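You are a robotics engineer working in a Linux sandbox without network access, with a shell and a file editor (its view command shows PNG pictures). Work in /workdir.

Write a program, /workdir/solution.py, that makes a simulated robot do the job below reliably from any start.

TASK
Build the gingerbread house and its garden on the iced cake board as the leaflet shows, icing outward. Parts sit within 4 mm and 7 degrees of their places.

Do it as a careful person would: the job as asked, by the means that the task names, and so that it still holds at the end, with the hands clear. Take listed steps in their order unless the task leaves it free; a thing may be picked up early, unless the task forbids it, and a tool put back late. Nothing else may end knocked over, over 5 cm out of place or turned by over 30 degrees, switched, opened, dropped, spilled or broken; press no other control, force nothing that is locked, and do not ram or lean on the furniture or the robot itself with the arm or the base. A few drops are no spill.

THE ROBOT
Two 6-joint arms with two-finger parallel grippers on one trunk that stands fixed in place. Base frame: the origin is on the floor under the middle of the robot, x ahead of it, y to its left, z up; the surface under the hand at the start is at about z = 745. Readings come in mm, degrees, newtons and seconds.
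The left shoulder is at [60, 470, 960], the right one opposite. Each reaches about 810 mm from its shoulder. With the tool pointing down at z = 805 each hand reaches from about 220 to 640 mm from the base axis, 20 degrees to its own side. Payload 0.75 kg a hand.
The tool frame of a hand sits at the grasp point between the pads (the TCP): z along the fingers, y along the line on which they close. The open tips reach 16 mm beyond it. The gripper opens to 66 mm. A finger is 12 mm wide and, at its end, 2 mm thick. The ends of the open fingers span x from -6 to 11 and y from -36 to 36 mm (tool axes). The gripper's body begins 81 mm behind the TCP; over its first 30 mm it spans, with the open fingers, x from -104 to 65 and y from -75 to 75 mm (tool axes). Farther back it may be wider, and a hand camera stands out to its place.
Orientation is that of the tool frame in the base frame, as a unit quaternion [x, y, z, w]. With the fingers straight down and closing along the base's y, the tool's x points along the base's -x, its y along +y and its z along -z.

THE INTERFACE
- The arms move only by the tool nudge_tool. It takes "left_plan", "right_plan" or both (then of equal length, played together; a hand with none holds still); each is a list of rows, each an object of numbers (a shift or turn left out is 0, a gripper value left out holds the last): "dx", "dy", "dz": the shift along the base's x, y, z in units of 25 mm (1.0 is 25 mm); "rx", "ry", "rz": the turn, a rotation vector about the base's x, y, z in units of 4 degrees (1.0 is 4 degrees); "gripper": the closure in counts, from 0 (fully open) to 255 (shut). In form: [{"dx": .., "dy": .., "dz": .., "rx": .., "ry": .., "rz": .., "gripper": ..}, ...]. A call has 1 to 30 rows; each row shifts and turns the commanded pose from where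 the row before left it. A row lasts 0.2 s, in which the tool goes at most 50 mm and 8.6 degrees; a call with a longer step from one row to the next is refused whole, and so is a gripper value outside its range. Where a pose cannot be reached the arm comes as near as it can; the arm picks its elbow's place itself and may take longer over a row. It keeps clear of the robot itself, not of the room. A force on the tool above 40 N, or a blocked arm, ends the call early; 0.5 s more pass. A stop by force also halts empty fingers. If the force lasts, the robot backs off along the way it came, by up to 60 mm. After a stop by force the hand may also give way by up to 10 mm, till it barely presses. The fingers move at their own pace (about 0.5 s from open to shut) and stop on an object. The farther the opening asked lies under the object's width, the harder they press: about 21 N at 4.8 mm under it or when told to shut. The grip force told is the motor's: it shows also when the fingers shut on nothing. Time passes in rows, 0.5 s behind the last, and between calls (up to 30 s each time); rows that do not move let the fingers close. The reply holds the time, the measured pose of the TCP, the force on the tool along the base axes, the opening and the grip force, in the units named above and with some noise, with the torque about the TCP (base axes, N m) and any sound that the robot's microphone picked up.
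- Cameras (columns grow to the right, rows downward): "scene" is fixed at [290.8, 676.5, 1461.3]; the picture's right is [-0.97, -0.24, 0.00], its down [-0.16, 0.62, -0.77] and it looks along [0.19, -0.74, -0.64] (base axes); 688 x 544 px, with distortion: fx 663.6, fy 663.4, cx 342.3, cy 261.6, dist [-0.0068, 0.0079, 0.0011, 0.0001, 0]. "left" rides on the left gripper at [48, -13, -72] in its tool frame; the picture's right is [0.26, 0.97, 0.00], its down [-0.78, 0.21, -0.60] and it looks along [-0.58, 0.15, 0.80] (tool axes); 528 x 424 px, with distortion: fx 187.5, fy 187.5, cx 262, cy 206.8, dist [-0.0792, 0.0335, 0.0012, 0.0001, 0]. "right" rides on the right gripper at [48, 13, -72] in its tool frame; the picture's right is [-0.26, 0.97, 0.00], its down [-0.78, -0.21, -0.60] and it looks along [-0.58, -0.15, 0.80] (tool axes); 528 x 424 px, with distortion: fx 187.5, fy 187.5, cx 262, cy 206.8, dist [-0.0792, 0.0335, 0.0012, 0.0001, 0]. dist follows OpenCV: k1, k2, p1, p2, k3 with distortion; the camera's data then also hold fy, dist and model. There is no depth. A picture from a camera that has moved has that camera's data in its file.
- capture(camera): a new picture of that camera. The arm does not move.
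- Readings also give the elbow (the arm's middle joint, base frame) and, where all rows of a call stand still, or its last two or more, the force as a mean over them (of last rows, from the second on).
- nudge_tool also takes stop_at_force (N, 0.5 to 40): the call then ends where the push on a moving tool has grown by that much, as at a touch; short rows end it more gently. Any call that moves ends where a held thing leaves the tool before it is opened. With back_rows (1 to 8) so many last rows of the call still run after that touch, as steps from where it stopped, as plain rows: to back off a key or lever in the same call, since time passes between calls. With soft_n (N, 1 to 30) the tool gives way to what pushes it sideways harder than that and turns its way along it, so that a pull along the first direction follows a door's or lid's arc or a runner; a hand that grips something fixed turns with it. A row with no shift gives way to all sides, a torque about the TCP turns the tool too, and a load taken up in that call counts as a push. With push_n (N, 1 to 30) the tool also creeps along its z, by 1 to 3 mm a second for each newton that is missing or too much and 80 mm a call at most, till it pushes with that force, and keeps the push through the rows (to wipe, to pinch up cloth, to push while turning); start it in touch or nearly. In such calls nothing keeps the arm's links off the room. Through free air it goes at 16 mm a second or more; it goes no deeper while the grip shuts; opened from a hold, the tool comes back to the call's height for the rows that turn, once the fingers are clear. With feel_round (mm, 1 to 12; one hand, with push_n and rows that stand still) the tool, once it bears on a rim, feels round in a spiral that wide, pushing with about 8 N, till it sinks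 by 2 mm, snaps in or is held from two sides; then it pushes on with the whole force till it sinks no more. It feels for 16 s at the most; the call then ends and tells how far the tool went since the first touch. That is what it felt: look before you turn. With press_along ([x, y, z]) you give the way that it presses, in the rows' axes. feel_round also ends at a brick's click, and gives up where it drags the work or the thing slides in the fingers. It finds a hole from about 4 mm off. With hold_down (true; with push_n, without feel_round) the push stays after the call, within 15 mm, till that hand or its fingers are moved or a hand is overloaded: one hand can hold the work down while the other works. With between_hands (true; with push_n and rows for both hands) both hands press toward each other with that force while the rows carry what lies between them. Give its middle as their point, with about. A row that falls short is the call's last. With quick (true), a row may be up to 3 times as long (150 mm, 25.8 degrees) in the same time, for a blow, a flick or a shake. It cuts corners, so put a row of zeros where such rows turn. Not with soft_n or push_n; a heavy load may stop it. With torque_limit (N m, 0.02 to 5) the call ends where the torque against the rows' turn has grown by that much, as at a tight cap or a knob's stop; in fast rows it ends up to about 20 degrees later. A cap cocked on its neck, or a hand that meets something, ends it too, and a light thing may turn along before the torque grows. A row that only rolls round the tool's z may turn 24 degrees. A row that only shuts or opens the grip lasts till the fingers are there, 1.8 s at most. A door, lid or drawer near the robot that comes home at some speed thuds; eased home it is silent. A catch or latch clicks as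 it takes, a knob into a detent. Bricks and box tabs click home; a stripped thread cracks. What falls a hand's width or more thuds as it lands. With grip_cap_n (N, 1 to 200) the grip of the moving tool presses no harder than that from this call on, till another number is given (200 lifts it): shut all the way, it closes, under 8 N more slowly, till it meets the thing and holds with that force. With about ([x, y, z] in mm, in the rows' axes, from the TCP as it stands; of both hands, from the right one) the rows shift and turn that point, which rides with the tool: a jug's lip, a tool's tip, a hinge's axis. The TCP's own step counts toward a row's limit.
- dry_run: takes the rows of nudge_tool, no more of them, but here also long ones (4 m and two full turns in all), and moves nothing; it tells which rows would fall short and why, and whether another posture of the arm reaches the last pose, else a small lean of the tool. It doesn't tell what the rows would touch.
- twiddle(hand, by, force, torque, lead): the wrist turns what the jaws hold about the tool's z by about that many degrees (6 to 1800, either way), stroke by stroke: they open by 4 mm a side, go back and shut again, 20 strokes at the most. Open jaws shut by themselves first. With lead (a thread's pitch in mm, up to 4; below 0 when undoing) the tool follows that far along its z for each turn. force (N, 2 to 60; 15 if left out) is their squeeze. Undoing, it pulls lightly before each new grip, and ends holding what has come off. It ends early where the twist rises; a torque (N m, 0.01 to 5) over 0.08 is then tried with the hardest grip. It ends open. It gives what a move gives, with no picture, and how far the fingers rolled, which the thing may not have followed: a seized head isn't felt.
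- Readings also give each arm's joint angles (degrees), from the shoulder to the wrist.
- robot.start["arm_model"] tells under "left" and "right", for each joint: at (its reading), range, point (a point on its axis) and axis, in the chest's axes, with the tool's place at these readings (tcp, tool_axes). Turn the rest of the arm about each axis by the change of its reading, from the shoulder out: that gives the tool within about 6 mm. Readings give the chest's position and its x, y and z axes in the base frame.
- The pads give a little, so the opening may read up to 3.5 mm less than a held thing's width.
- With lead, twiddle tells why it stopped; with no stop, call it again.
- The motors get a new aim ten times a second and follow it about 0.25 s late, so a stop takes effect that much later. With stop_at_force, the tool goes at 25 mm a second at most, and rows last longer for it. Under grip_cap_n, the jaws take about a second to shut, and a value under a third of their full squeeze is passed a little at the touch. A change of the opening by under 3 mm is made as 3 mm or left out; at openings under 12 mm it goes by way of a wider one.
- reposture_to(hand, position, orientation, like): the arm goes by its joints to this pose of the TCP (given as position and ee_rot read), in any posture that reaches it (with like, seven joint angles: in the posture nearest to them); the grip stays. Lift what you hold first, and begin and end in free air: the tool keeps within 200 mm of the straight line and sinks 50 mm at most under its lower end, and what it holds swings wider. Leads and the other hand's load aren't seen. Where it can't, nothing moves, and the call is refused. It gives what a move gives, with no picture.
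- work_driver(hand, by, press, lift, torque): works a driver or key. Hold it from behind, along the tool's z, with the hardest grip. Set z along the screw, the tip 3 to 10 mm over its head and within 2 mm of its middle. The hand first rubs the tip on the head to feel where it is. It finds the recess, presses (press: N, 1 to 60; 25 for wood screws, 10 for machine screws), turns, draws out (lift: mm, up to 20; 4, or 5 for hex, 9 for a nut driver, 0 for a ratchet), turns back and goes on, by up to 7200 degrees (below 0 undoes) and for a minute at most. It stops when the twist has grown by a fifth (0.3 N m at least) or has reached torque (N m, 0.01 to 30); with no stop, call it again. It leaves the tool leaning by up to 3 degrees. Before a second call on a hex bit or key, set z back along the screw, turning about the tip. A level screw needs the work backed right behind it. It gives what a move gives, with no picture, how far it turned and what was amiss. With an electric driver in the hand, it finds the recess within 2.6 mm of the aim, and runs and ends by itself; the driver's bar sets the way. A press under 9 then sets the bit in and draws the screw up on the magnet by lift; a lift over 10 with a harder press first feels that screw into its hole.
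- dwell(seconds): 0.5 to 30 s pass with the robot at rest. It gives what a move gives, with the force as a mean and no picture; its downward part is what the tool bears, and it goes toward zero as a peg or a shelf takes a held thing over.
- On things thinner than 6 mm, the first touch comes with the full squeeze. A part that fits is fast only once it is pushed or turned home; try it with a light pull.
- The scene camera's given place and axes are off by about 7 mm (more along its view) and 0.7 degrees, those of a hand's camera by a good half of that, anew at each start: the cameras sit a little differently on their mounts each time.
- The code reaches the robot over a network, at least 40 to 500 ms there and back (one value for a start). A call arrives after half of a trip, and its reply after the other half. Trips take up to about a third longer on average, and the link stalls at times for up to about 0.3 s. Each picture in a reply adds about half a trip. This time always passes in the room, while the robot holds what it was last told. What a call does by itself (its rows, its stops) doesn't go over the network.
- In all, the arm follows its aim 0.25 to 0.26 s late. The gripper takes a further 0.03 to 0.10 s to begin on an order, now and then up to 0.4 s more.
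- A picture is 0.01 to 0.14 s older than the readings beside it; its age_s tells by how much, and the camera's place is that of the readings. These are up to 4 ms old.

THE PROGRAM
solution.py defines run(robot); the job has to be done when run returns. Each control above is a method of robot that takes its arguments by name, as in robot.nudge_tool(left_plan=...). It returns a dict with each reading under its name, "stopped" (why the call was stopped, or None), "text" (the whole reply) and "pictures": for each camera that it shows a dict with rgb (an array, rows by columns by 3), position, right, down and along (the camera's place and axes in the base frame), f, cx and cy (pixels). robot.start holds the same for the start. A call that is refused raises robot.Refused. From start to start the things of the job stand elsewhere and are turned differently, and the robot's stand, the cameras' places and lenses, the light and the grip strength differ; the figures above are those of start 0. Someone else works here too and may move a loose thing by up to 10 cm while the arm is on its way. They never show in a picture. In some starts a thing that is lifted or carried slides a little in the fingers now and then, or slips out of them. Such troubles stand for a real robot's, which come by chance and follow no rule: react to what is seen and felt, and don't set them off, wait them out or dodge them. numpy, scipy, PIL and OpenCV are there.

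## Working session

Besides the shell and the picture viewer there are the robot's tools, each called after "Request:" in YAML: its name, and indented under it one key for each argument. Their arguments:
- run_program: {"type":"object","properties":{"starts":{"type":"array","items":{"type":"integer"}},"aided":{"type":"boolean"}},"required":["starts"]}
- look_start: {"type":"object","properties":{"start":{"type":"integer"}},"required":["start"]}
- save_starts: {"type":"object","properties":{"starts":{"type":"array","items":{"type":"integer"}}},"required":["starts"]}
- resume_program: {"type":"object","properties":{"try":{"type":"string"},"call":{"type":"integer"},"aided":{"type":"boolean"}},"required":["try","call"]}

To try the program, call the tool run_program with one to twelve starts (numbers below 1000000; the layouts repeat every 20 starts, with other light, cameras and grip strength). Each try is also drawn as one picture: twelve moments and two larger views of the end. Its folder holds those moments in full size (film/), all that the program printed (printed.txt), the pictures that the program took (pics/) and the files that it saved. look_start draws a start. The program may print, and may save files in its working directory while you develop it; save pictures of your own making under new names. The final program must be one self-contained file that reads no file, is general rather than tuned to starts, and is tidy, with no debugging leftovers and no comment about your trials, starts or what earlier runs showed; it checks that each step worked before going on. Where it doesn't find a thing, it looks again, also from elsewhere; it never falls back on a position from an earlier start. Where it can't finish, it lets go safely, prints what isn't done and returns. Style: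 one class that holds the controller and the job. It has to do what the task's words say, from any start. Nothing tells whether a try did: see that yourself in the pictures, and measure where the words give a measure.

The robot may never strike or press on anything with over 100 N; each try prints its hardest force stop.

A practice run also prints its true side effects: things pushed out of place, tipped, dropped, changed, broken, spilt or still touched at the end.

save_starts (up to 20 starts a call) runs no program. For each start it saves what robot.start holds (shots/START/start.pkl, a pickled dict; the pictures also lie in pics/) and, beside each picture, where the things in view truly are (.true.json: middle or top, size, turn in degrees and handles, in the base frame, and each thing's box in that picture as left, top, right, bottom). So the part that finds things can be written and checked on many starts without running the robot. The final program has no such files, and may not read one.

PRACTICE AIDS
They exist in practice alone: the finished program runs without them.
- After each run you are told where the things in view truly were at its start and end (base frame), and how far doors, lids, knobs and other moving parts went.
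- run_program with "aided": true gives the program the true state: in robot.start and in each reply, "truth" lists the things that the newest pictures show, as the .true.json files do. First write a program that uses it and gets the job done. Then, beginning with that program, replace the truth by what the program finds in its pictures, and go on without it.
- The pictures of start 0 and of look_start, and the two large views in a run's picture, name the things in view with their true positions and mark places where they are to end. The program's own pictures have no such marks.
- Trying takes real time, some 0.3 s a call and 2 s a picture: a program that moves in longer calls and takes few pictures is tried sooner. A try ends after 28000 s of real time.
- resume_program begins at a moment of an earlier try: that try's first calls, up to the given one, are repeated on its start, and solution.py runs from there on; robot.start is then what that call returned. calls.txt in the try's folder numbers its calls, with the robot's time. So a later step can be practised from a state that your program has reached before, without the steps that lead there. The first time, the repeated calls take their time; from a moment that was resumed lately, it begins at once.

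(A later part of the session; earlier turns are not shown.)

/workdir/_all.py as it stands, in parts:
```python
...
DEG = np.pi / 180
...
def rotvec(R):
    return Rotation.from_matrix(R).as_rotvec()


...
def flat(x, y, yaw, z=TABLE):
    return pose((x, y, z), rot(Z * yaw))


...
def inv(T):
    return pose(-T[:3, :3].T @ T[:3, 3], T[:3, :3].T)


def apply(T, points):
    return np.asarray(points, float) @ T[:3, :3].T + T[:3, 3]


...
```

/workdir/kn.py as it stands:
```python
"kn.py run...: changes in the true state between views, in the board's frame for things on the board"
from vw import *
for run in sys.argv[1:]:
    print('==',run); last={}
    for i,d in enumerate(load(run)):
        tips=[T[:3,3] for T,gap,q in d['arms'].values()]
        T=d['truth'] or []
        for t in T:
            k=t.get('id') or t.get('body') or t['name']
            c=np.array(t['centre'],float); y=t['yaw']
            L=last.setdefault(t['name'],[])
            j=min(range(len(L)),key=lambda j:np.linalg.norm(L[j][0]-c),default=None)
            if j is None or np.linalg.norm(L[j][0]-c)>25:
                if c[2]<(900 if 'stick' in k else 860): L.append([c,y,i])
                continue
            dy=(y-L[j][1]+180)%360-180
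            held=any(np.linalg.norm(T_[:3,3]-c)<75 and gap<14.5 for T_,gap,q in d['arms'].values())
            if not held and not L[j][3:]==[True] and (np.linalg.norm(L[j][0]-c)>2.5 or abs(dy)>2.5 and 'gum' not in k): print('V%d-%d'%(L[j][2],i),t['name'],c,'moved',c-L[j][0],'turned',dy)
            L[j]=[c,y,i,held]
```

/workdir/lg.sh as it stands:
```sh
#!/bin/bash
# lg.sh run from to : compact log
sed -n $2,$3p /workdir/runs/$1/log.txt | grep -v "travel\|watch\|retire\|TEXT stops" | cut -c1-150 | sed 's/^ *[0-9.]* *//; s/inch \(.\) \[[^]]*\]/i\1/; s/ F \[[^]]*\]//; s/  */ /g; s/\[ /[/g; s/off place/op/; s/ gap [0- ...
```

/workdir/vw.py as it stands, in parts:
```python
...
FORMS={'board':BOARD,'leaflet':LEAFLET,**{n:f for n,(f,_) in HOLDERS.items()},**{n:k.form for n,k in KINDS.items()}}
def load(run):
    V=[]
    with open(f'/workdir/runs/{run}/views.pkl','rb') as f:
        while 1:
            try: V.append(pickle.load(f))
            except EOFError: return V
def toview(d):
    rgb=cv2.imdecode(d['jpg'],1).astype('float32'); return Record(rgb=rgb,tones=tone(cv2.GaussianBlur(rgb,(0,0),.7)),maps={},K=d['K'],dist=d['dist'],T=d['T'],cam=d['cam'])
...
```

View /workdir/v/o.png

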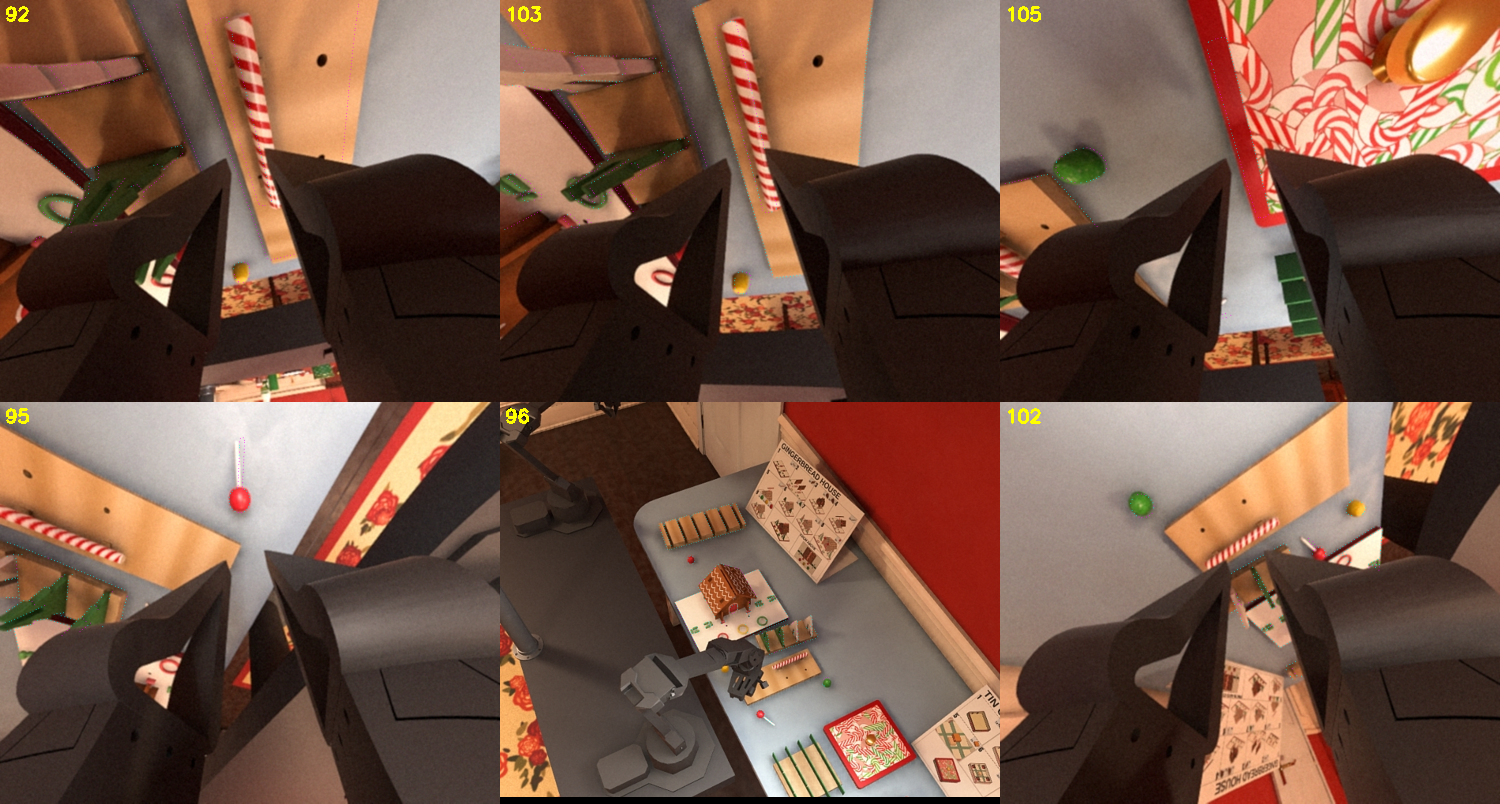

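```bash
cd /workdir && cat src/cc_belief.py src/d_fit.py
```

```text
# ---------------------------------------------------------------- the belief
# All poses are frames in one Kalman filter. A frame hangs on a parent; a tool's frame hangs on its arm, whose joints
# truly stand off their readings by a fixed amount and by a sag that grows with gravity's lever.

def new_belief():
    return Record(frames=[], arms=[], P=np.zeros((0, 0)))


def new_unknowns(belief, sigma):
    belief.P = block_diag(belief.P, np.diag(np.square(sigma)))
    return slice(len(belief.P) - len(sigma), len(belief.P))


def six(shift, turn):
    """Deviations for a frame from those of its place (mm) and its turn (degrees)."""
    return np.r_[np.ones(3) * shift, np.ones(3) * turn * DEG]


TOOL_NOISE = six(0.7, 0.15)


def new_frame(belief, T, sigma, parent=None, arm=None, **more):
    belief.frames.append(Record(T=T, parent=parent, arm=arm, at=new_unknowns(belief, sigma), **more))
    return belief.frames[-1]


def new_arm(belief, hand, q, mount):
    arm = Record(hand=hand, q=q, errors=np.zeros(12), at=new_unknowns(belief, DEG * np.r_[1.5, 1, 1, 3, 3, 3, 0, .7, .7, 1, 1, 0]))
    arm.tool = new_frame(belief, np.eye(4), TOOL_NOISE, arm=arm)
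    arm.camera = new_frame(belief, mount, six(4, 0.4), arm.tool)
    belief.arms.append(arm)
    return arm


def levers(hand, q):
    """Gravity's lever about each joint, in half metres."""
    T, points, axes = chain(hand, q)
    return np.sum(axes * np.cross(T[:3, 3] - T[:3, 2] * 110 - points, -Z), 1) / 500


def true_angles(arm, q):
    return q + arm.errors[:6] + arm.errors[6:] * levers(arm.hand, q)


def world(f):
    if f.arm:
        return forward(f.arm.hand, true_angles(f.arm, f.arm.q)) @ f.T
    return f.T if f.parent is None else world(f.parent) @ f.T


def adjoint(T):
    """Turns a small nudge of a frame at pose T into the same motion in the axes that T is given in."""
    A = np.zeros((6, 6))
    A[:3, :3] = A[3:, 3:] = T[:3, :3]
    A[:3, 3:] = np.cross(T[:3, 3], T[:3, :3].T).T
    return A


def sensitivity(belief, f):
    """How a frame moves in the base axes with each unknown."""
    if f is None:
        return np.zeros((6, len(belief.P)))
    J = sensitivity(belief, f.parent)
    J[:, f.at] = adjoint(world(f))
    if f.arm:
        _, points, axes = chain(f.arm.hand, true_angles(f.arm, f.arm.q))
        twists = np.c_[np.cross(points, axes), axes].T
        J[:, f.arm.at] = np.c_[twists, twists * levers(f.arm.hand, f.arm.q)]
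    return J


def relative_sensitivity(belief, f, other):
    """How a frame is nudged against another one with each unknown."""
    return adjoint(inv(world(f))) @ (sensitivity(belief, f) - sensitivity(belief, other))


def doubt(belief, f, other, points=((0, 0, 0),)):
    """The largest deviation (mm) of points of a frame against another frame."""
    J = relative_sensitivity(belief, f, other)
    S = J @ belief.P @ J.T
    moves = [adjoint(pose(-np.array(p, float)))[:3] for p in points]
    return max(np.sqrt(np.linalg.eigvalsh(A @ S @ A.T)[-1]) for A in moves)


def shift_belief(belief, step):
    for f in belief.frames:
        if step[f.at].any():
            f.T = nudged(f.T, step[f.at])
    for arm in belief.arms:
        arm.errors = arm.errors + step[arm.at]


def snapshot(belief):
    return [(f.T, f.parent) for f in belief.frames], [arm.errors for arm in belief.arms], belief.P.copy()


def restore(belief, kept):
    for f, (T, parent) in zip(belief.frames, kept[0]):
        f.T, f.parent = T, parent
    for arm, errors in zip(belief.arms, kept[1]):
        arm.errors = errors
    belief.P = kept[2].copy()


def loosen(belief, f, sigma, keep=1.0):
    """Adds doubt to a frame, and keeps only that share of what tied it to the rest."""
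    belief.P[f.at] *= keep
    belief.P[:, f.at] *= keep
    belief.P[f.at, f.at] += np.diag(np.square(sigma))


def set_frame(belief, f, T, sigma, parent=None):
    f.T, f.parent = T, parent
    loosen(belief, f, sigma, 0)


def hang(belief, f, parent):
    """Gives a frame a new parent without moving it."""
    A = np.eye(len(belief.P))
    A[f.at] = relative_sensitivity(belief, f, parent)
    belief.P = A @ belief.P @ A.T
    f.T, f.parent = (world(f) if parent is None else inv(world(parent)) @ world(f)), parent


def set_angles(belief, arm, q):
    """New readings; what was learnt of the tool's local error fades as the arm moves on."""
    keep = np.exp(-np.linalg.norm(q - arm.q) / (40 * DEG))
    arm.q, arm.tool.T = q, between(np.eye(4), arm.tool.T, keep)
    loosen(belief, arm.tool, TOOL_NOISE * np.sqrt(1 - keep ** 2), keep)


def angles_for(arm, T):
    """The readings at which the tool truly has pose T."""
    q = inverse(arm.hand, T @ inv(arm.tool.T)) - arm.errors[:6]
    return q - arm.errors[6:] * levers(arm.hand, q)


# ---------------------------------------------------------------- fitting shapes to pictures
# A body is a frame with a shape. The scene lists all that may hide it: records of a shape, its pose and its colour.

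def tone(rgb):
    """Redness, blueness and brightness, as logarithms."""
    log = np.log(rgb + 10)
    return np.stack([log[..., 0] - log[..., 1], log[..., 2] - log[..., 1], log.mean(-1)], -1)


def unlike(tones, colour):
    """How many deviations the tones lie from a colour."""
    if colour == "stripes":
        return np.minimum(unlike(tones, "red"), unlike(tones, "white"))
    knots, bright = COLOURS[colour].T, tones[..., 2]
    red, red_spread, blue, blue_spread = (np.interp(bright, knots[0], values).astype(np.float32) for values in knots[1:])
    beyond = np.maximum(np.maximum(knots[0, 0] - bright, bright - knots[0, -1]) + 0.1, 0)
    return np.sqrt(((tones[..., 0] - red) / red_spread) ** 2 + ((tones[..., 1] - blue) / blue_spread) ** 2 + (beyond / 0.14) ** 2)


def likeness(view, colour, blur=0):
    """A map of how well each pixel has the colour, from 0 to 1."""
    if (colour, blur) not in view.maps:
        view.maps[colour, blur] = (cv2.GaussianBlur(likeness(view, colour), (0, 0), blur) if blur
                                   else np.clip((3.8 - unlike(view.tones, colour)) / 1.6, 0, 1).astype(np.float32))
    return view.maps[colour, blur]


def first_hit(view, scene, d):
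    """Depth and index of the thing that each ray from the camera meets first."""
    depths = np.full((len(scene) + 1, len(d)), 1e9)
    for row, thing in zip(depths, scene):
        row[:] = cast(thing.form, apply(inv(thing.T), view.T[:3, 3]), d @ thing.T[:3, :3])
    return depths.min(0), depths.argmin(0)


def visible_edges(view, body, scene, spacing=3.5):
    """Points on the body's outline that the view should show against another colour."""
    T = world(body)
    eye = apply(inv(T), view.T[:3, 3])
    rows, colours = outline(body.form, eye)
    length = np.linalg.norm(rows[:, 1] - rows[:, 0], axis=1)
    points, which, share = dotted(rows[:, 0], rows[:, 1], 0.8)
    along = unit(rows[:, 1] - rows[:, 0])[which]
    uv = project(view, apply(T, points))
    tangent = project(view, apply(T, points + along * 0.1)) - uv
    scale = np.linalg.norm(tangent, axis=1) * 10
    run = np.cumsum(np.where(inside(view, uv, 4), scale * (length / np.bincount(which))[which], 0))
    corner = np.minimum(share, 1 - share) * length[which] * scale
    keep = np.flatnonzero((np.diff(run // spacing, prepend=0) > 0) & ((corner > 1.2) | (length[which] < 6)))
    points, uv, which, along = points[keep], uv[keep], which[keep], along[keep]
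    out = np.cross(along, points - eye)
    out = unit(out * np.sign(np.sum(out * rows[which, 2], 1))[:, None])
    normal = unit(tangent[keep])[:, ::-1] * [1, -1]
    normal *= np.sign(np.sum(normal * (project(view, apply(T, points + out * 0.1)) - uv), 1))[:, None]
    colours, reach = colours[which], np.linalg.norm(points - eye, axis=1)
    keep = cast(body.form, eye, unit(points + out * 0.15 - eye)) > reach - 2.5
    others = [thing for thing in scene if thing.body is not body]
    if others and keep.any():
        depth, hit = first_hit(view, others, rays(view, np.concatenate([uv + 3 * normal, uv - 2.5 * normal])))
        behind = np.array([thing.colour for thing in others] + [""])[hit[:len(uv)]]
        keep &= (depth[:len(uv)] > reach - 3) & (depth[len(uv):] > reach - 3)
        keep &= (behind != colours) | (depth[:len(uv)] < reach + 1) & (colours != body.colour)
    return Record(body=body, points=points[keep], uv=uv[keep], normal=normal[keep], colours=colours[keep])


def measure_edges(view, edges, reach):
    """Looks along each outline point's normal for the step out of its colour."""
    steps = np.arange(-2 * reach - 4, 2 * reach + 5) / 2
    path = edges.uv[:, None] + steps[:, None] * edges.normal[:, None]
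    aside = edges.normal[:, None, ::-1] * [0.8, -0.8]
    profile = (lookup(view.rgb, path + aside) + lookup(view.rgb, path - aside)) / 2
    tones = tone(profile)
    slope = np.linalg.norm(profile[:, 2:] - profile[:, :-2], axis=2)
    off = np.zeros(tones.shape[:2], np.float32)
    for colour in np.unique(edges.colours):
        off[edges.colours == colour] = unlike(tones[edges.colours == colour], colour)
    inner, outer = off[:, 1:-7], off[:, 7:-1]
    contrast = np.linalg.norm((tones[:, 7:-1] - tones[:, 1:-7]) * np.float32([2, 2, 1]), axis=2)
    before, peak, after = slope[:, 2:-4], slope[:, 3:-3], slope[:, 4:-2]
    parted = np.clip((outer - inner + 0.3) / 1.2, 0.4 * np.isin(edges.colours, ("white", "stripes"))[:, None], 1)
    merit = (np.clip((4.6 - inner) / 1.5, 0, 1) * parted * np.clip((contrast - 0.07) / 0.2, 0, 1)
             * (peak >= before) * (peak > after) * inside(view, path[:, 4:-4]))
    strength = np.sqrt(peak / np.maximum((peak * (merit > 0)).max(1, keepdims=True), 1e-6))
    best = np.argmax(merit * strength * np.exp(-np.square(steps[4:-4] / reach)), 1)
    rows = np.arange(len(best))
    b, p, a = before[rows, best], peak[rows, best], after[rows, best]
    shift = steps[4:-4][best] + 0.25 * (a - b) / np.maximum(2 * p - a - b, 1e-6)
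    edges.merit, edges.dark = merit[rows, best], tones[:, len(steps) // 2 + np.array([-3, 3]), 2].max(1) < 3.55
    edges.found = edges.uv + np.where(edges.merit > 0, shift, 0)[:, None] * edges.normal
    return edges


def misses(view, edges):
    """How far each found edge lies from the outline (pixels), and how the outline moves as the body is nudged."""
    p = edges.points
    uv = np.split(project(view, apply(world(edges.body), np.concatenate([p, p + X * 0.05, p + Y * 0.05, p + Z * 0.05]))), 4)
    gradient = np.stack([np.sum((moved - uv[0]) * edges.normal, 1) * 20 for moved in uv[1:]], 1)
    return np.sum((edges.found - uv[0]) * edges.normal, 1), np.c_[gradient, np.cross(p, gradient)]


def edge_equations(view, edges, tolerance):
    """Robust normal equations for the body's nudge; all its edges may be seen a little too far out or in."""
    miss, J = misses(view, edges)
    J = lifted(J, 1)
    weight = edges.merit / (1 + (miss / tolerance) ** 2) ** 2 / (1.2 * tolerance) ** 2
    H, g = J.T @ (J * weight[:, None]), J.T @ (miss * weight)
    share = H[:6, 6] / (H[6, 6] + 1 / 0.2 ** 2)
    return H[:6, :6] - np.outer(share, H[6, :6]), g[:6] - share * g[6]


def fit(belief, view, bodies, scene, reaches=(8, 4, 2.5), blurs=()):
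    """Corrects the belief so that the bodies' outlines lie on the view's edges; gives the edges of each body."""
    view.T = world(view.frame)
    total = search(belief, view, bodies, scene(), blurs) if blurs else np.zeros(len(belief.P))
    groups = []
    for reach in reaches:
        things = scene()
        groups = [visible_edges(view, body, things, 3.5 if reach < 5 else 5) for body in bodies]
        groups = [measure_edges(view, edges, reach) for edges in groups if len(edges.uv) > 2]
        if not groups:
            return []
        J = np.concatenate([relative_sensitivity(belief, edges.body, view.frame) for edges in groups])
        PJ = belief.P @ J.T
        S = J @ PJ + np.diag(np.tile(six(0.12, 0.08) ** 2, len(groups)))
        for share in (0.8, 0.5, 0.35, 0.3):
            H, g = zip(*[edge_equations(view, edges, max(reach * share, 0.8)) for edges in groups])
            H = block_diag(*H)
            gain = np.linalg.solve((H @ S + np.eye(len(S))).T, PJ.T).T
            step = gain @ (np.concatenate(g) + H @ J @ total) - total
            shift_belief(belief, step)
            total += step
            view.T = world(view.frame)
    belief.P = belief.P - gain @ H @ PJ.T
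    belief.P = (belief.P + belief.P.T) / 2
    for edges in groups:
        edges.good = (edges.merit > 0.2) & (np.abs(misses(view, edges)[0]) < 1.3)
    return groups


def support(groups, body=None):
    """How many outline points were found where the fit has them, and how many were looked for outside deep shadow."""
    good = np.concatenate([edges.good[edges.good | ~edges.dark] for edges in groups if body is None or edges.body is body] + [[]])
    return int(good.sum()), len(good)


def agreement(view, edges, steps, blur):
    """For each trial nudge of a body: how well its outline then parts its colours from the rest."""
    p = edges.points @ Rotation.from_rotvec(steps[:, 3:]).as_matrix().transpose(0, 2, 1) + steps[:, None, :3]
    uv = project(view, apply(world(edges.body), p.reshape(-1, 3))).reshape(len(steps), -1, 2)
    total = np.zeros(len(steps))
    for colour in np.unique(edges.colours):
        pick = edges.colours == colour
        image, step = likeness(view, colour, blur), edges.normal[pick] * (blur + 0.7)
        total += np.sum((lookup(image, uv[:, pick] - step) - lookup(image, uv[:, pick] + step)) * inside(view, uv[:, pick]), 1)
    return total


def search(belief, view, bodies, scene, blurs, count=400):
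    """Shifts the belief, within its doubt, to where the bodies' colours fit best, by ever narrower random trials."""
    groups = [edges for edges in (visible_edges(view, body, scene, 9) for body in bodies) if len(edges.uv)]
    if not groups:
        return np.zeros(len(belief.P))
    J = np.concatenate([relative_sensitivity(belief, edges.body, view.frame) for edges in groups])
    scale = np.tile([1, 1, 1, 60, 60, 60], len(groups))[:, None]
    values, vectors = np.linalg.eigh(J * scale @ belief.P @ (J * scale).T)
    wide = values >= min(0.5, values[-1])
    modes = belief.P @ (J * scale).T @ (vectors[:, wide] / np.sqrt(values[wide]))
    rng, n = np.random.default_rng(0), wide.sum()
    best, spread = np.zeros((1, n)), np.eye(n)
    for blur in blurs:
        trials = np.r_[best, best[rng.integers(len(best), size=count)] + rng.standard_normal((count, n)) @ np.linalg.cholesky(spread).T]
        steps = np.split(trials @ (J @ modes).T, len(groups), 1)
        score = sum(agreement(view, edges, step, blur) for edges, step in zip(groups, steps)) - 0.1 * np.sum(trials ** 2, 1)
        best = trials[np.argsort(-score)[:12]]
        spread = 0.2 * spread + 0.25 * np.atleast_2d(np.cov(best.T))
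    shift_belief(belief, modes @ best[0])
    view.T = world(view.frame)
    return modes @ best[0]
```

```bash
cd /workdir
cat > t36.py <<'E'
from vw import *
np.set_printoptions(precision=1,suppress=True,linewidth=190)
V=load('016_start6')
for i in (45,55,56,59,61,63):
    d=V[i]; v=toview(d); B=dict((n+str(k),T) for k,(n,T) in enumerate(d['bodies'])); Tb=d['bodies'][0][1]
    tb=[t for t in d['truth'] if 'cake' in t['name']]
    print('V',i,'board',Tb[:3,3],rotvec(Tb[:3,:3])/DEG,'cam in board',apply(inv(Tb),v.T[:3,3]))
    if tb:
        S=flat(*tb[0]['centre'][:2],tb[0]['yaw']*DEG,758)
        for t in d['truth']:
            c=apply(inv(S),np.array(t['centre']))
            if np.abs(c[:2]).max()<130 and 'cake' not in t['name'] and 'lol' not in t['name']:
                e=min(((apply(inv(Tb)@T,FORMS[n].middle),inv(Tb)@T) for n,T in d['bodies']),key=lambda p:np.linalg.norm(p[0]-c))
                print('   ',t['name'][-12:],c,t['yaw']-tb[0]['yaw'],t['tilt'],'belief',e[0],'up',e[1][:3,2]/DEG)
E
python t36.py; python vw.py 016_start6 @door s75 c2 61 45
```

```text
V 45 board [373.9 -83.  759.6] [0.1 0.1 8.1] cam in board [ 26.6 153.4 211.9]
    erbread wall [45.9 31.9 30. ] 90.0 0 belief [46.9 31.8 28.8] up [ 0.4  1.4 57.3]
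    door gable [  0.2 -13.2  65. ] 1.0 0 belief [ -1.1 -13.6  62.8] up [-0.3 -1.3 57.3]
    erbread wall [-46.   31.7  30. ] -90.0 0 belief [-45.6  31.4  28.4] up [ 0.5 -0.2 57.3]
V 55 board [373.7 -82.9 759.4] [0.1 0.1 8.1] cam in board [  2.6  87.  221.2]
    erbread wall [45.9 31.9 30. ] 91.0 0 belief [46.9 31.8 28.8] up [ 0.4  1.4 57.3]
    door gable [  0.2 -13.2  65. ] 1.0 0 belief [ -1.3 -13.8  62.7] up [-0.2 -0.5 57.3]
    erbread wall [-46.   31.7  30. ] -89.0 0 belief [-45.6  31.4  28.4] up [ 0.5 -0.2 57.3]
    window gable [-1.4 75.9 65. ] -180.0 0 belief [-1.5 76.1 64.1] up [-0.   0.7 57.3]
V 56 board [373.7 -83.1 759.4] [0.1 0.1 8.1] cam in board [-178.8 -543.2  396.8]
    erbread wall [45.9 31.9 30. ] 91.0 0 belief [46.9 31.8 28.8] up [ 0.4  1.4 57.3]
    door gable [  0.2 -13.2  65. ] 1.0 0 belief [ -1.3 -13.8  62.7] up [-0.2 -0.5 57.3]
    erbread wall [-46.   31.7  30. ] -89.0 0 belief [-45.6  31.4  28.4] up [ 0.5 -0.2 57.3]
    window gable [-1.4 75.9 65. ] -180.0 0 belief [-1.5 76.1 64. ] up [ 0.1  0.7 57.3]
V 59 board [373.6 -83.1 759.3] [0.1 0.1 8. ] cam in board [ -3.6  94.3 168.3]
    erbread wall [45.9 31.9 30. ] 91.0 0 belief [46.9 31.8 28.8] up [ 0.3  1.4 57.3]
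    door gable [  0.2 -13.2  65. ] 1.0 0 belief [ -1.3 -13.8  62.7] up [-0.2 -0.5 57.3]
    d roof panel [ 62.8  37.6 119. ] 90.0 45 belief [ 62.6  34.3 117.5] up [-40.7  -0.4  40.3]
    erbread wall [-46.   31.7  30. ] -89.0 0 belief [-45.6  31.4  28.4] up [ 0.5 -0.2 57.3]
    window gable [-1.4 75.9 65. ] -180.0 0 belief [-1.6 76.2 63.9] up [-0.1  0.8 57.3]
V 61 board [373.6 -83.3 759.3] [0.1 0.1 8. ] cam in board [ 122.1 -104.3  213.5]
    erbread wall [45.9 31.9 30. ] 91.0 0 belief [46.9 31.8 28.8] up [ 0.3  1.4 57.3]
    door gable [  0.2 -13.2  65. ] 1.0 0 belief [ -1.3 -13.8  62.7] up [-0.2 -0.5 57.3]
    d roof panel [ 52.5  36.  111. ] 90.0 46 belief [ 51.9  32.5 110.4] up [-40.6  -0.5  40.4]
    erbread wall [-46.   31.7  30. ] -89.0 0 belief [-45.6  31.4  28.4] up [ 0.5 -0.2 57.3]
    window gable [-1.4 75.9 65. ] -180.0 0 belief [-1.6 76.3 63.8] up [-0.2  0.7 57.3]
V 63 board [373.3 -83.3 759.3] [0.1 0.1 8. ] cam in board [ 122.  -104.3  213.6]
    erbread wall [45.9 31.9 30. ] 90.0 0 belief [46.9 31.8 28.8] up [ 0.3  1.4 57.3]
    door gable [ -0.8 -13.   65. ] 1.0 0 belief [ -1.3 -13.7  62.7] up [-0.2 -0.5 57.3]
    d roof panel [ 52.5  36.  106. ] 91.0 45 belief [ 51.7  33.3 104.8] up [-41.1  -0.2  39.9]
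    erbread wall [-46.   31.7  30. ] -89.0 0 belief [-45.6  31.4  28.4] up [ 0.5 -0.2 57.3]
    window gable [-1.3 76.9 65. ] -180.0 0 belief [-1.5 76.3 63.7] up [-0.3  0.7 57.3]
```

View /workdir/v/o.png

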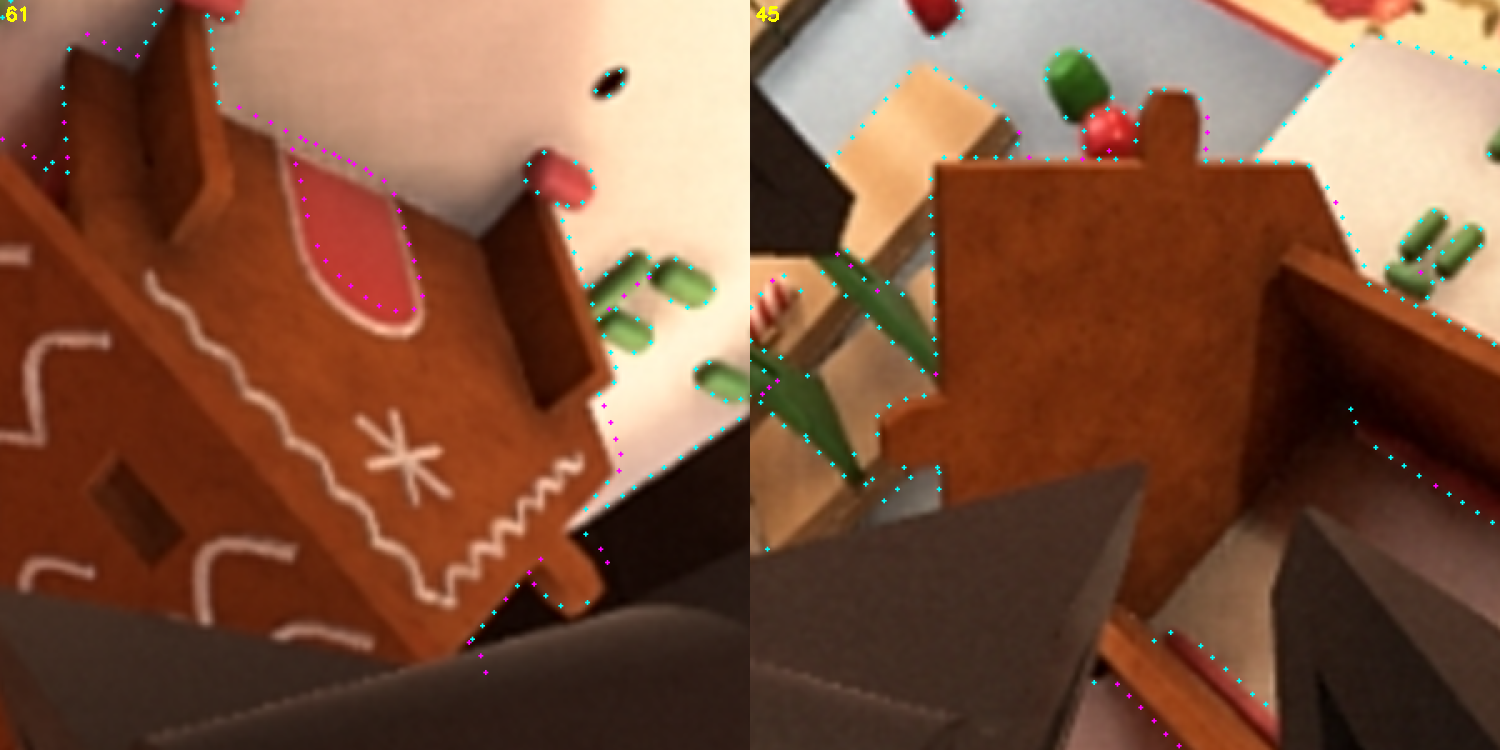

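```bash
cd /workdir && python kn.py 016_start3 | grep -v "white tree\|wall" | head -20; ./lg.sh 016_start3 1110 1148 | cut -c1-240; ./lg.sh 016_start3 1195 1235 | cut -c1-240
```

```text
== 016_start3
V458-459 green tree cookie [511.   6. 764.] moved [ 2. -2.  0.] turned 0.0
V462-463 green tree cookie [518.   5. 761.] moved [ 6.  0. -3.] turned -1.0
gap r 16.0 -> 15.9 grip 0.1
glide r 33.1 n4 [0.4 0.6 0.5] 0.8deg; 
V254 l green tre 22/33 1.3 #1211 put green tree left
V255 l green tre 24/35 0.2; board 389/505 1.1; wall 34/47 1.1; roof 3/10! 1.0 op [0.9 -1.5 26.7] [-0.1 0. -0.3] doubt 1.6 ERR [1.9 -0.4 -1.3]
glide l 11.8 n2 [-1. -0.7 0.2] 0.6deg; 
V256 l green tre 22/32 0.0; board 388/521 0.2; wall 21/30 0.2 op [2.1 0. 16. ] [-0.4 0.1 -0.3] doubt 1.6 ERR [2.2 -0.7 -2. ]
V257 r green tre 33/36 2.8; board 27/28 1.9; roof 35/39 1.6 op [1.3 -0.2 16.7] [-0.1 -0.9 -0.4] doubt 1.1 ERR [0.7 -1.1 -1.3]
glide l 7.6 n2 [0.1 -0.1 -0.1] 0.5deg; il [0.6 -0.3 0.6]; il [0.5 -1. 3.4]; il [0.7 -1.1 6.8]; glide l 8.3 n2 [1.1 -0.1 0.6] 0.2deg; 
V258 l green tre 26/33 0.2; board 389/526 0.2; wall 14/21 0.2 op [2.3 2.3 13.1] [-0.5 -0. -0.3] doubt 1.5 ERR [0.3 -1.4 -0.9]
V259 r green tre 33/34 0.3; board 27/28 0.2; roof 35/36 0.2 op [2.4 2.1 13. ] [-0.4 -0.1 -0.6] doubt 1.2 ERR [0.3 -1.7 -1. ]
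glide l 5.2 n2 [0.8 -0.7 1. ] 0.5deg; glide l 1.5 n1 [0.6 -0.6 1.1] 0.4deg; il [-0.2 0. 1.2]; il [-1.1 0.3 -0.9]; il [-0.4 -0.5 4.4]; il [0. -0.6 6.9]; 
V260 l green tre 18/18 0.1; board 351/492 0.8 op [2.2 0.2 0.2] [-0.7 -0.2 -0.7] doubt 1.4 ERR [1.1 -1.4 -0.8]
V261 r green tre 21/24 0.2; board 28/28 0.1; roof 36/37 0.1 op [2.1 0.1 0.1] [-0.6 -0.3 -0.8] doubt 1.3 ERR [0.9 -1.5 -0.9]
gap l 16.0 -> 15.2 grip 0.1
glide l 46.5 n6 [0.1 0.6 -0.4] 0.4deg; 
V262 l green tre 32/45 0.8; board 349/403 0.3; wall 18/30 0.3; roof 10/14 0.2 op [2.2 0.3 0.3] [0.3 0.2 -0.7] doubt 1.7 ERR [1.3 -1.8 -0.7]
V263 r green tre 24/25 0.7; board 46/46 0.5; roof 37/38 0.4 op [1.1 0.2 0.3] [0.3 0.3 -0.8] doubt 1.5 ERR [0.3 -2. -0.7]
#1249 plan green tree [115. -20. 0.]
V275 r white tre 80/122 0.2; board 97/101 0.1; roof 94/96 0.3; green tre 18/33 0.3 op [-2.4 1. 88.8] [-0.2 -0.1 0.2] doubt 0.6 ERR [0.5 1.2 0.8]
glide r 10.2 n2 [1.1 0.2 1.7] 0.3deg; 
V276 r white tre 86/126 0.2; board 107/110 0.1; roof 93/95 0.1; green tre 17/32 0.1 op [-1.1 0.8 75.7] [0.1 -0. 0.2] doubt 0.5 ERR [0.8 0.7 0.7]
V277 l  op [-1.1 0.8 75.7] [0.1 -0. 0.2] doubt 0.5 ERR [0.8 0.7 0.7]
glide r 3.1 n1 [-0.6 -0.4 -3.3] 0.3deg; glide r 3.4 n1 [-0.4 0.4 1.2] 0.1deg; ir [0. 0.7 3.4]; ir [0.3 -1.2 -6.1]; ir [0.9 -0.9 1.8]; ir [0.4 -0.6 0.9]; ir [0.2 -1.4 -1. ]; ir [-0.3 -0.7 -0.3]; ir [-0.4 -0.7 0.6]; 
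V278 r white tre 81/124 0.0; board 97/101 0.5; roof 84/84 0.4; green tre 16/38! 0.5 op [-0.5 0.9 41.5] [-0.8 0.3 0.3] doubt 0.4 ERR [0.7 1.5 0.5]
V279 l  op [-0.5 0.9 41.5] [-0.8 0.3 0.3] doubt 0.4 ERR [0.7 1.5 0.5]
glide r 3.7 n2 [-0.3 -0.7 0. ] 0.6deg; ir [-0.2 -1.3 -1.2]; ir [0.5 -0.4 0.5]; ir [0.4 -0.2 0.9]; ir [0.8 0.9 0.6]; ir [0.2 -0.4 0.3]; ir [-0.5 -1.4 -1.8]; ir [-0.1 -0.4 1. ]; ir [1.5 1.1 5.6]; ir [2.6 2.7 8.3]; 
V280 r white tre 74/124 0.4; board 107/121 0.3; wall 6/10 0.3; door gabl 11/12 0.3; roof 26/27 0.3; green tre 12/49! 0.3 op [-3.5 -2.1 2. ] [-0.3 0.1 0.1] doubt 0.5 ERR [0.6 1.2 1. ]
V281 l  op [-3.5 -2.1 2. ] [-0.3 0.1 0.1] doubt 0.5 ERR [0.6 1.2 1. ]
glide r 39.0 n8 [-0.1 -0.5 -0.4] 0.2deg; 
V282 r white tre 86/126 0.2; board 86/89 0.1; roof 92/92 0.2; green tre 14/36! 0.2 op [-5.3 -1.8 46.2] [-1.1 0.8 0.4] doubt 0.5 ERR [0.3 1. 1.2]
V283 l  
```

```bash
cd /workdir && python - <<'E'
import sys; sys.path.insert(0,'/workdir')
from vw import *
V=load('016_start3'); last=None
for i in range(262,330):
    s=[(t['name'][0],[int(x) for x in t['centre']],int(t['yaw']),t['tilt']) for t in V[i]['truth'] if 'tree' in t['name'] and t['centre'][1]>-300]
    if s!=last and s and V[i]['cam']=='right': print(i,s); last=s
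E
python vw.py 016_start3 c3 276 278 280 284 290 300
```

```text
263 [('g', [471, 2, 794], -91, 0)]
266 [('g', [471, 2, 794], -91, 0), ('g', [469, -226, 821], 91, 1)]
267 [('g', [471, 2, 794], -91, 0), ('g', [469, -229, 807], 90, 1)]
269 [('g', [471, 2, 794], -91, 0), ('g', [471, -227, 794], 90, 1)]
271 [('g', [471, 2, 794], -91, 0), ('g', [470, -227, 794], 90, 0)]
275 [('g', [471, 2, 794], -91, 0), ('w', [472, 3, 889], -180, 2), ('g', [470, -227, 794], 90, 0)]
276 [('g', [471, 2, 794], -91, 0), ('w', [471, 3, 876], -180, 2), ('g', [470, -227, 794], 90, 0)]
278 [('g', [471, 2, 794], -91, 0), ('w', [470, 3, 842], -180, 1), ('g', [470, -227, 794], 90, 0)]
280 [('g', [472, 4, 795], -90, 2), ('w', [473, 6, 802], 180, 2), ('g', [470, -227, 794], 90, 0)]
282 [('g', [471, 3, 794], -90, 0), ('w', [474, 5, 846], -180, 1), ('g', [470, -227, 794], 90, 0)]
284 [('g', [472, 4, 795], -90, 2), ('w', [472, 5, 802], 179, 2), ('g', [470, -227, 794], 90, 0)]
286 [('g', [471, 3, 794], -90, 0), ('w', [473, 3, 841], 180, 2), ('g', [470, -227, 794], 90, 0)]
288 [('g', [471, 3, 794], -90, 0), ('w', [473, 6, 839], 180, 3), ('g', [470, -227, 794], 90, 0)]
290 [('g', [472, 4, 795], -90, 2), ('w', [473, 6, 802], -180, 2), ('g', [470, -227, 794], 90, 0)]
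292 [('g', [474, 4, 794], -90, 5), ('w', [475, 5, 840], -179, 2), ('g', [470, -227, 794], 90, 0)]
294 [('g', [471, 4, 794], -90, 1), ('w', [472, 4, 802], -180, 2), ('g', [470, -227, 794], 90, 0)]
296 [('g', [471, 3, 794], -90, 0), ('w', [473, 3, 840], -180, 2), ('g', [470, -227, 794], 90, 0)]
298 [('g', [471, 5, 795], -90, 3), ('w', [472, 4, 893], 180, 3), ('g', [470, -227, 794], 90, 0)]
299 [('g', [471, 5, 795], -90, 3), ('w', [471, 4, 876], 180, 3), ('g', [470, -227, 794], 90, 0)]
301 [('g', [471, 5, 795], -90, 3), ('w', [471, 4, 840], 180, 3), ('g', [470, -227, 794], 90, 0)]
303 [('g', [471, 3, 794], -90, 0), ('w', [471, 5, 838], -180, 3), ('g', [470, -227, 794], 90, 0)]
305 [('g', [471, 3, 794], -90, 0), ('w', [472, 5, 840], -180, 2), ('g', [470, -227, 794], 90, 0)]
307 [('g', [471, 3, 794], -90, 0), ('w', [472, 6, 839], -180, 3), ('g', [470, -227, 794], 90, 0)]
309 [('g', [471, 3, 794], -90, 0), ('w', [469, 4, 838], -180, 4), ('g', [470, -227, 794], 90, 0)]
311 [('g', [471, 3, 794], -90, 0), ('w', [469, 5, 832], 179, 4), ('g', [470, -227, 794], 90, 0)]
313 [('g', [471, 3, 794], -90, 0), ('w', [471, 4, 897], -180, 2), ('g', [470, -227, 794], 90, 0)]
314 [('g', [471, 3, 794], -90, 0), ('w', [471, 4, 879], 180, 3), ('g', [470, -227, 794], 90, 0)]
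316 [('g', [471, 3, 794], -90, 0), ('w', [470, 3, 838], -180, 3), ('g', [470, -227, 794], 90, 0)]
318 [('g', [471, 3, 794], -90, 0), ('w', [472, 6, 841], 180, 3), ('g', [470, -227, 794], 90, 0)]
320 [('g', [471, 3, 794], -90, 0), ('w', [470, 6, 840], -179, 2), ('g', [470, -227, 794], 90, 0)]
322 [('g', [471, 4, 794], -90, 0), ('w', [471, 5, 838], 180, 2), ('g', [470, -227, 794], 90, 0)]
324 [('g', [471, 4, 794], -90, 0), ('w', [472, 7, 841], 179, 3), ('g', [470, -227, 794], 90, 0)]
326 [('g', [471, 4, 794], -90, 0), ('w', [472, 5, 841], 179, 3), ('g', [470, -226, 794], 90, 0)]
328 [('g', [471, 4, 794], -90, 0), ('w', [470, 4, 893], -180, 3), ('g', [470, -226, 794], 90, 0)]
329 [('g', [471, 4, 794], -90, 0), ('w', [471, 4, 881], -180, 3), ('g', [470, -226, 794], 90, 0)]
```

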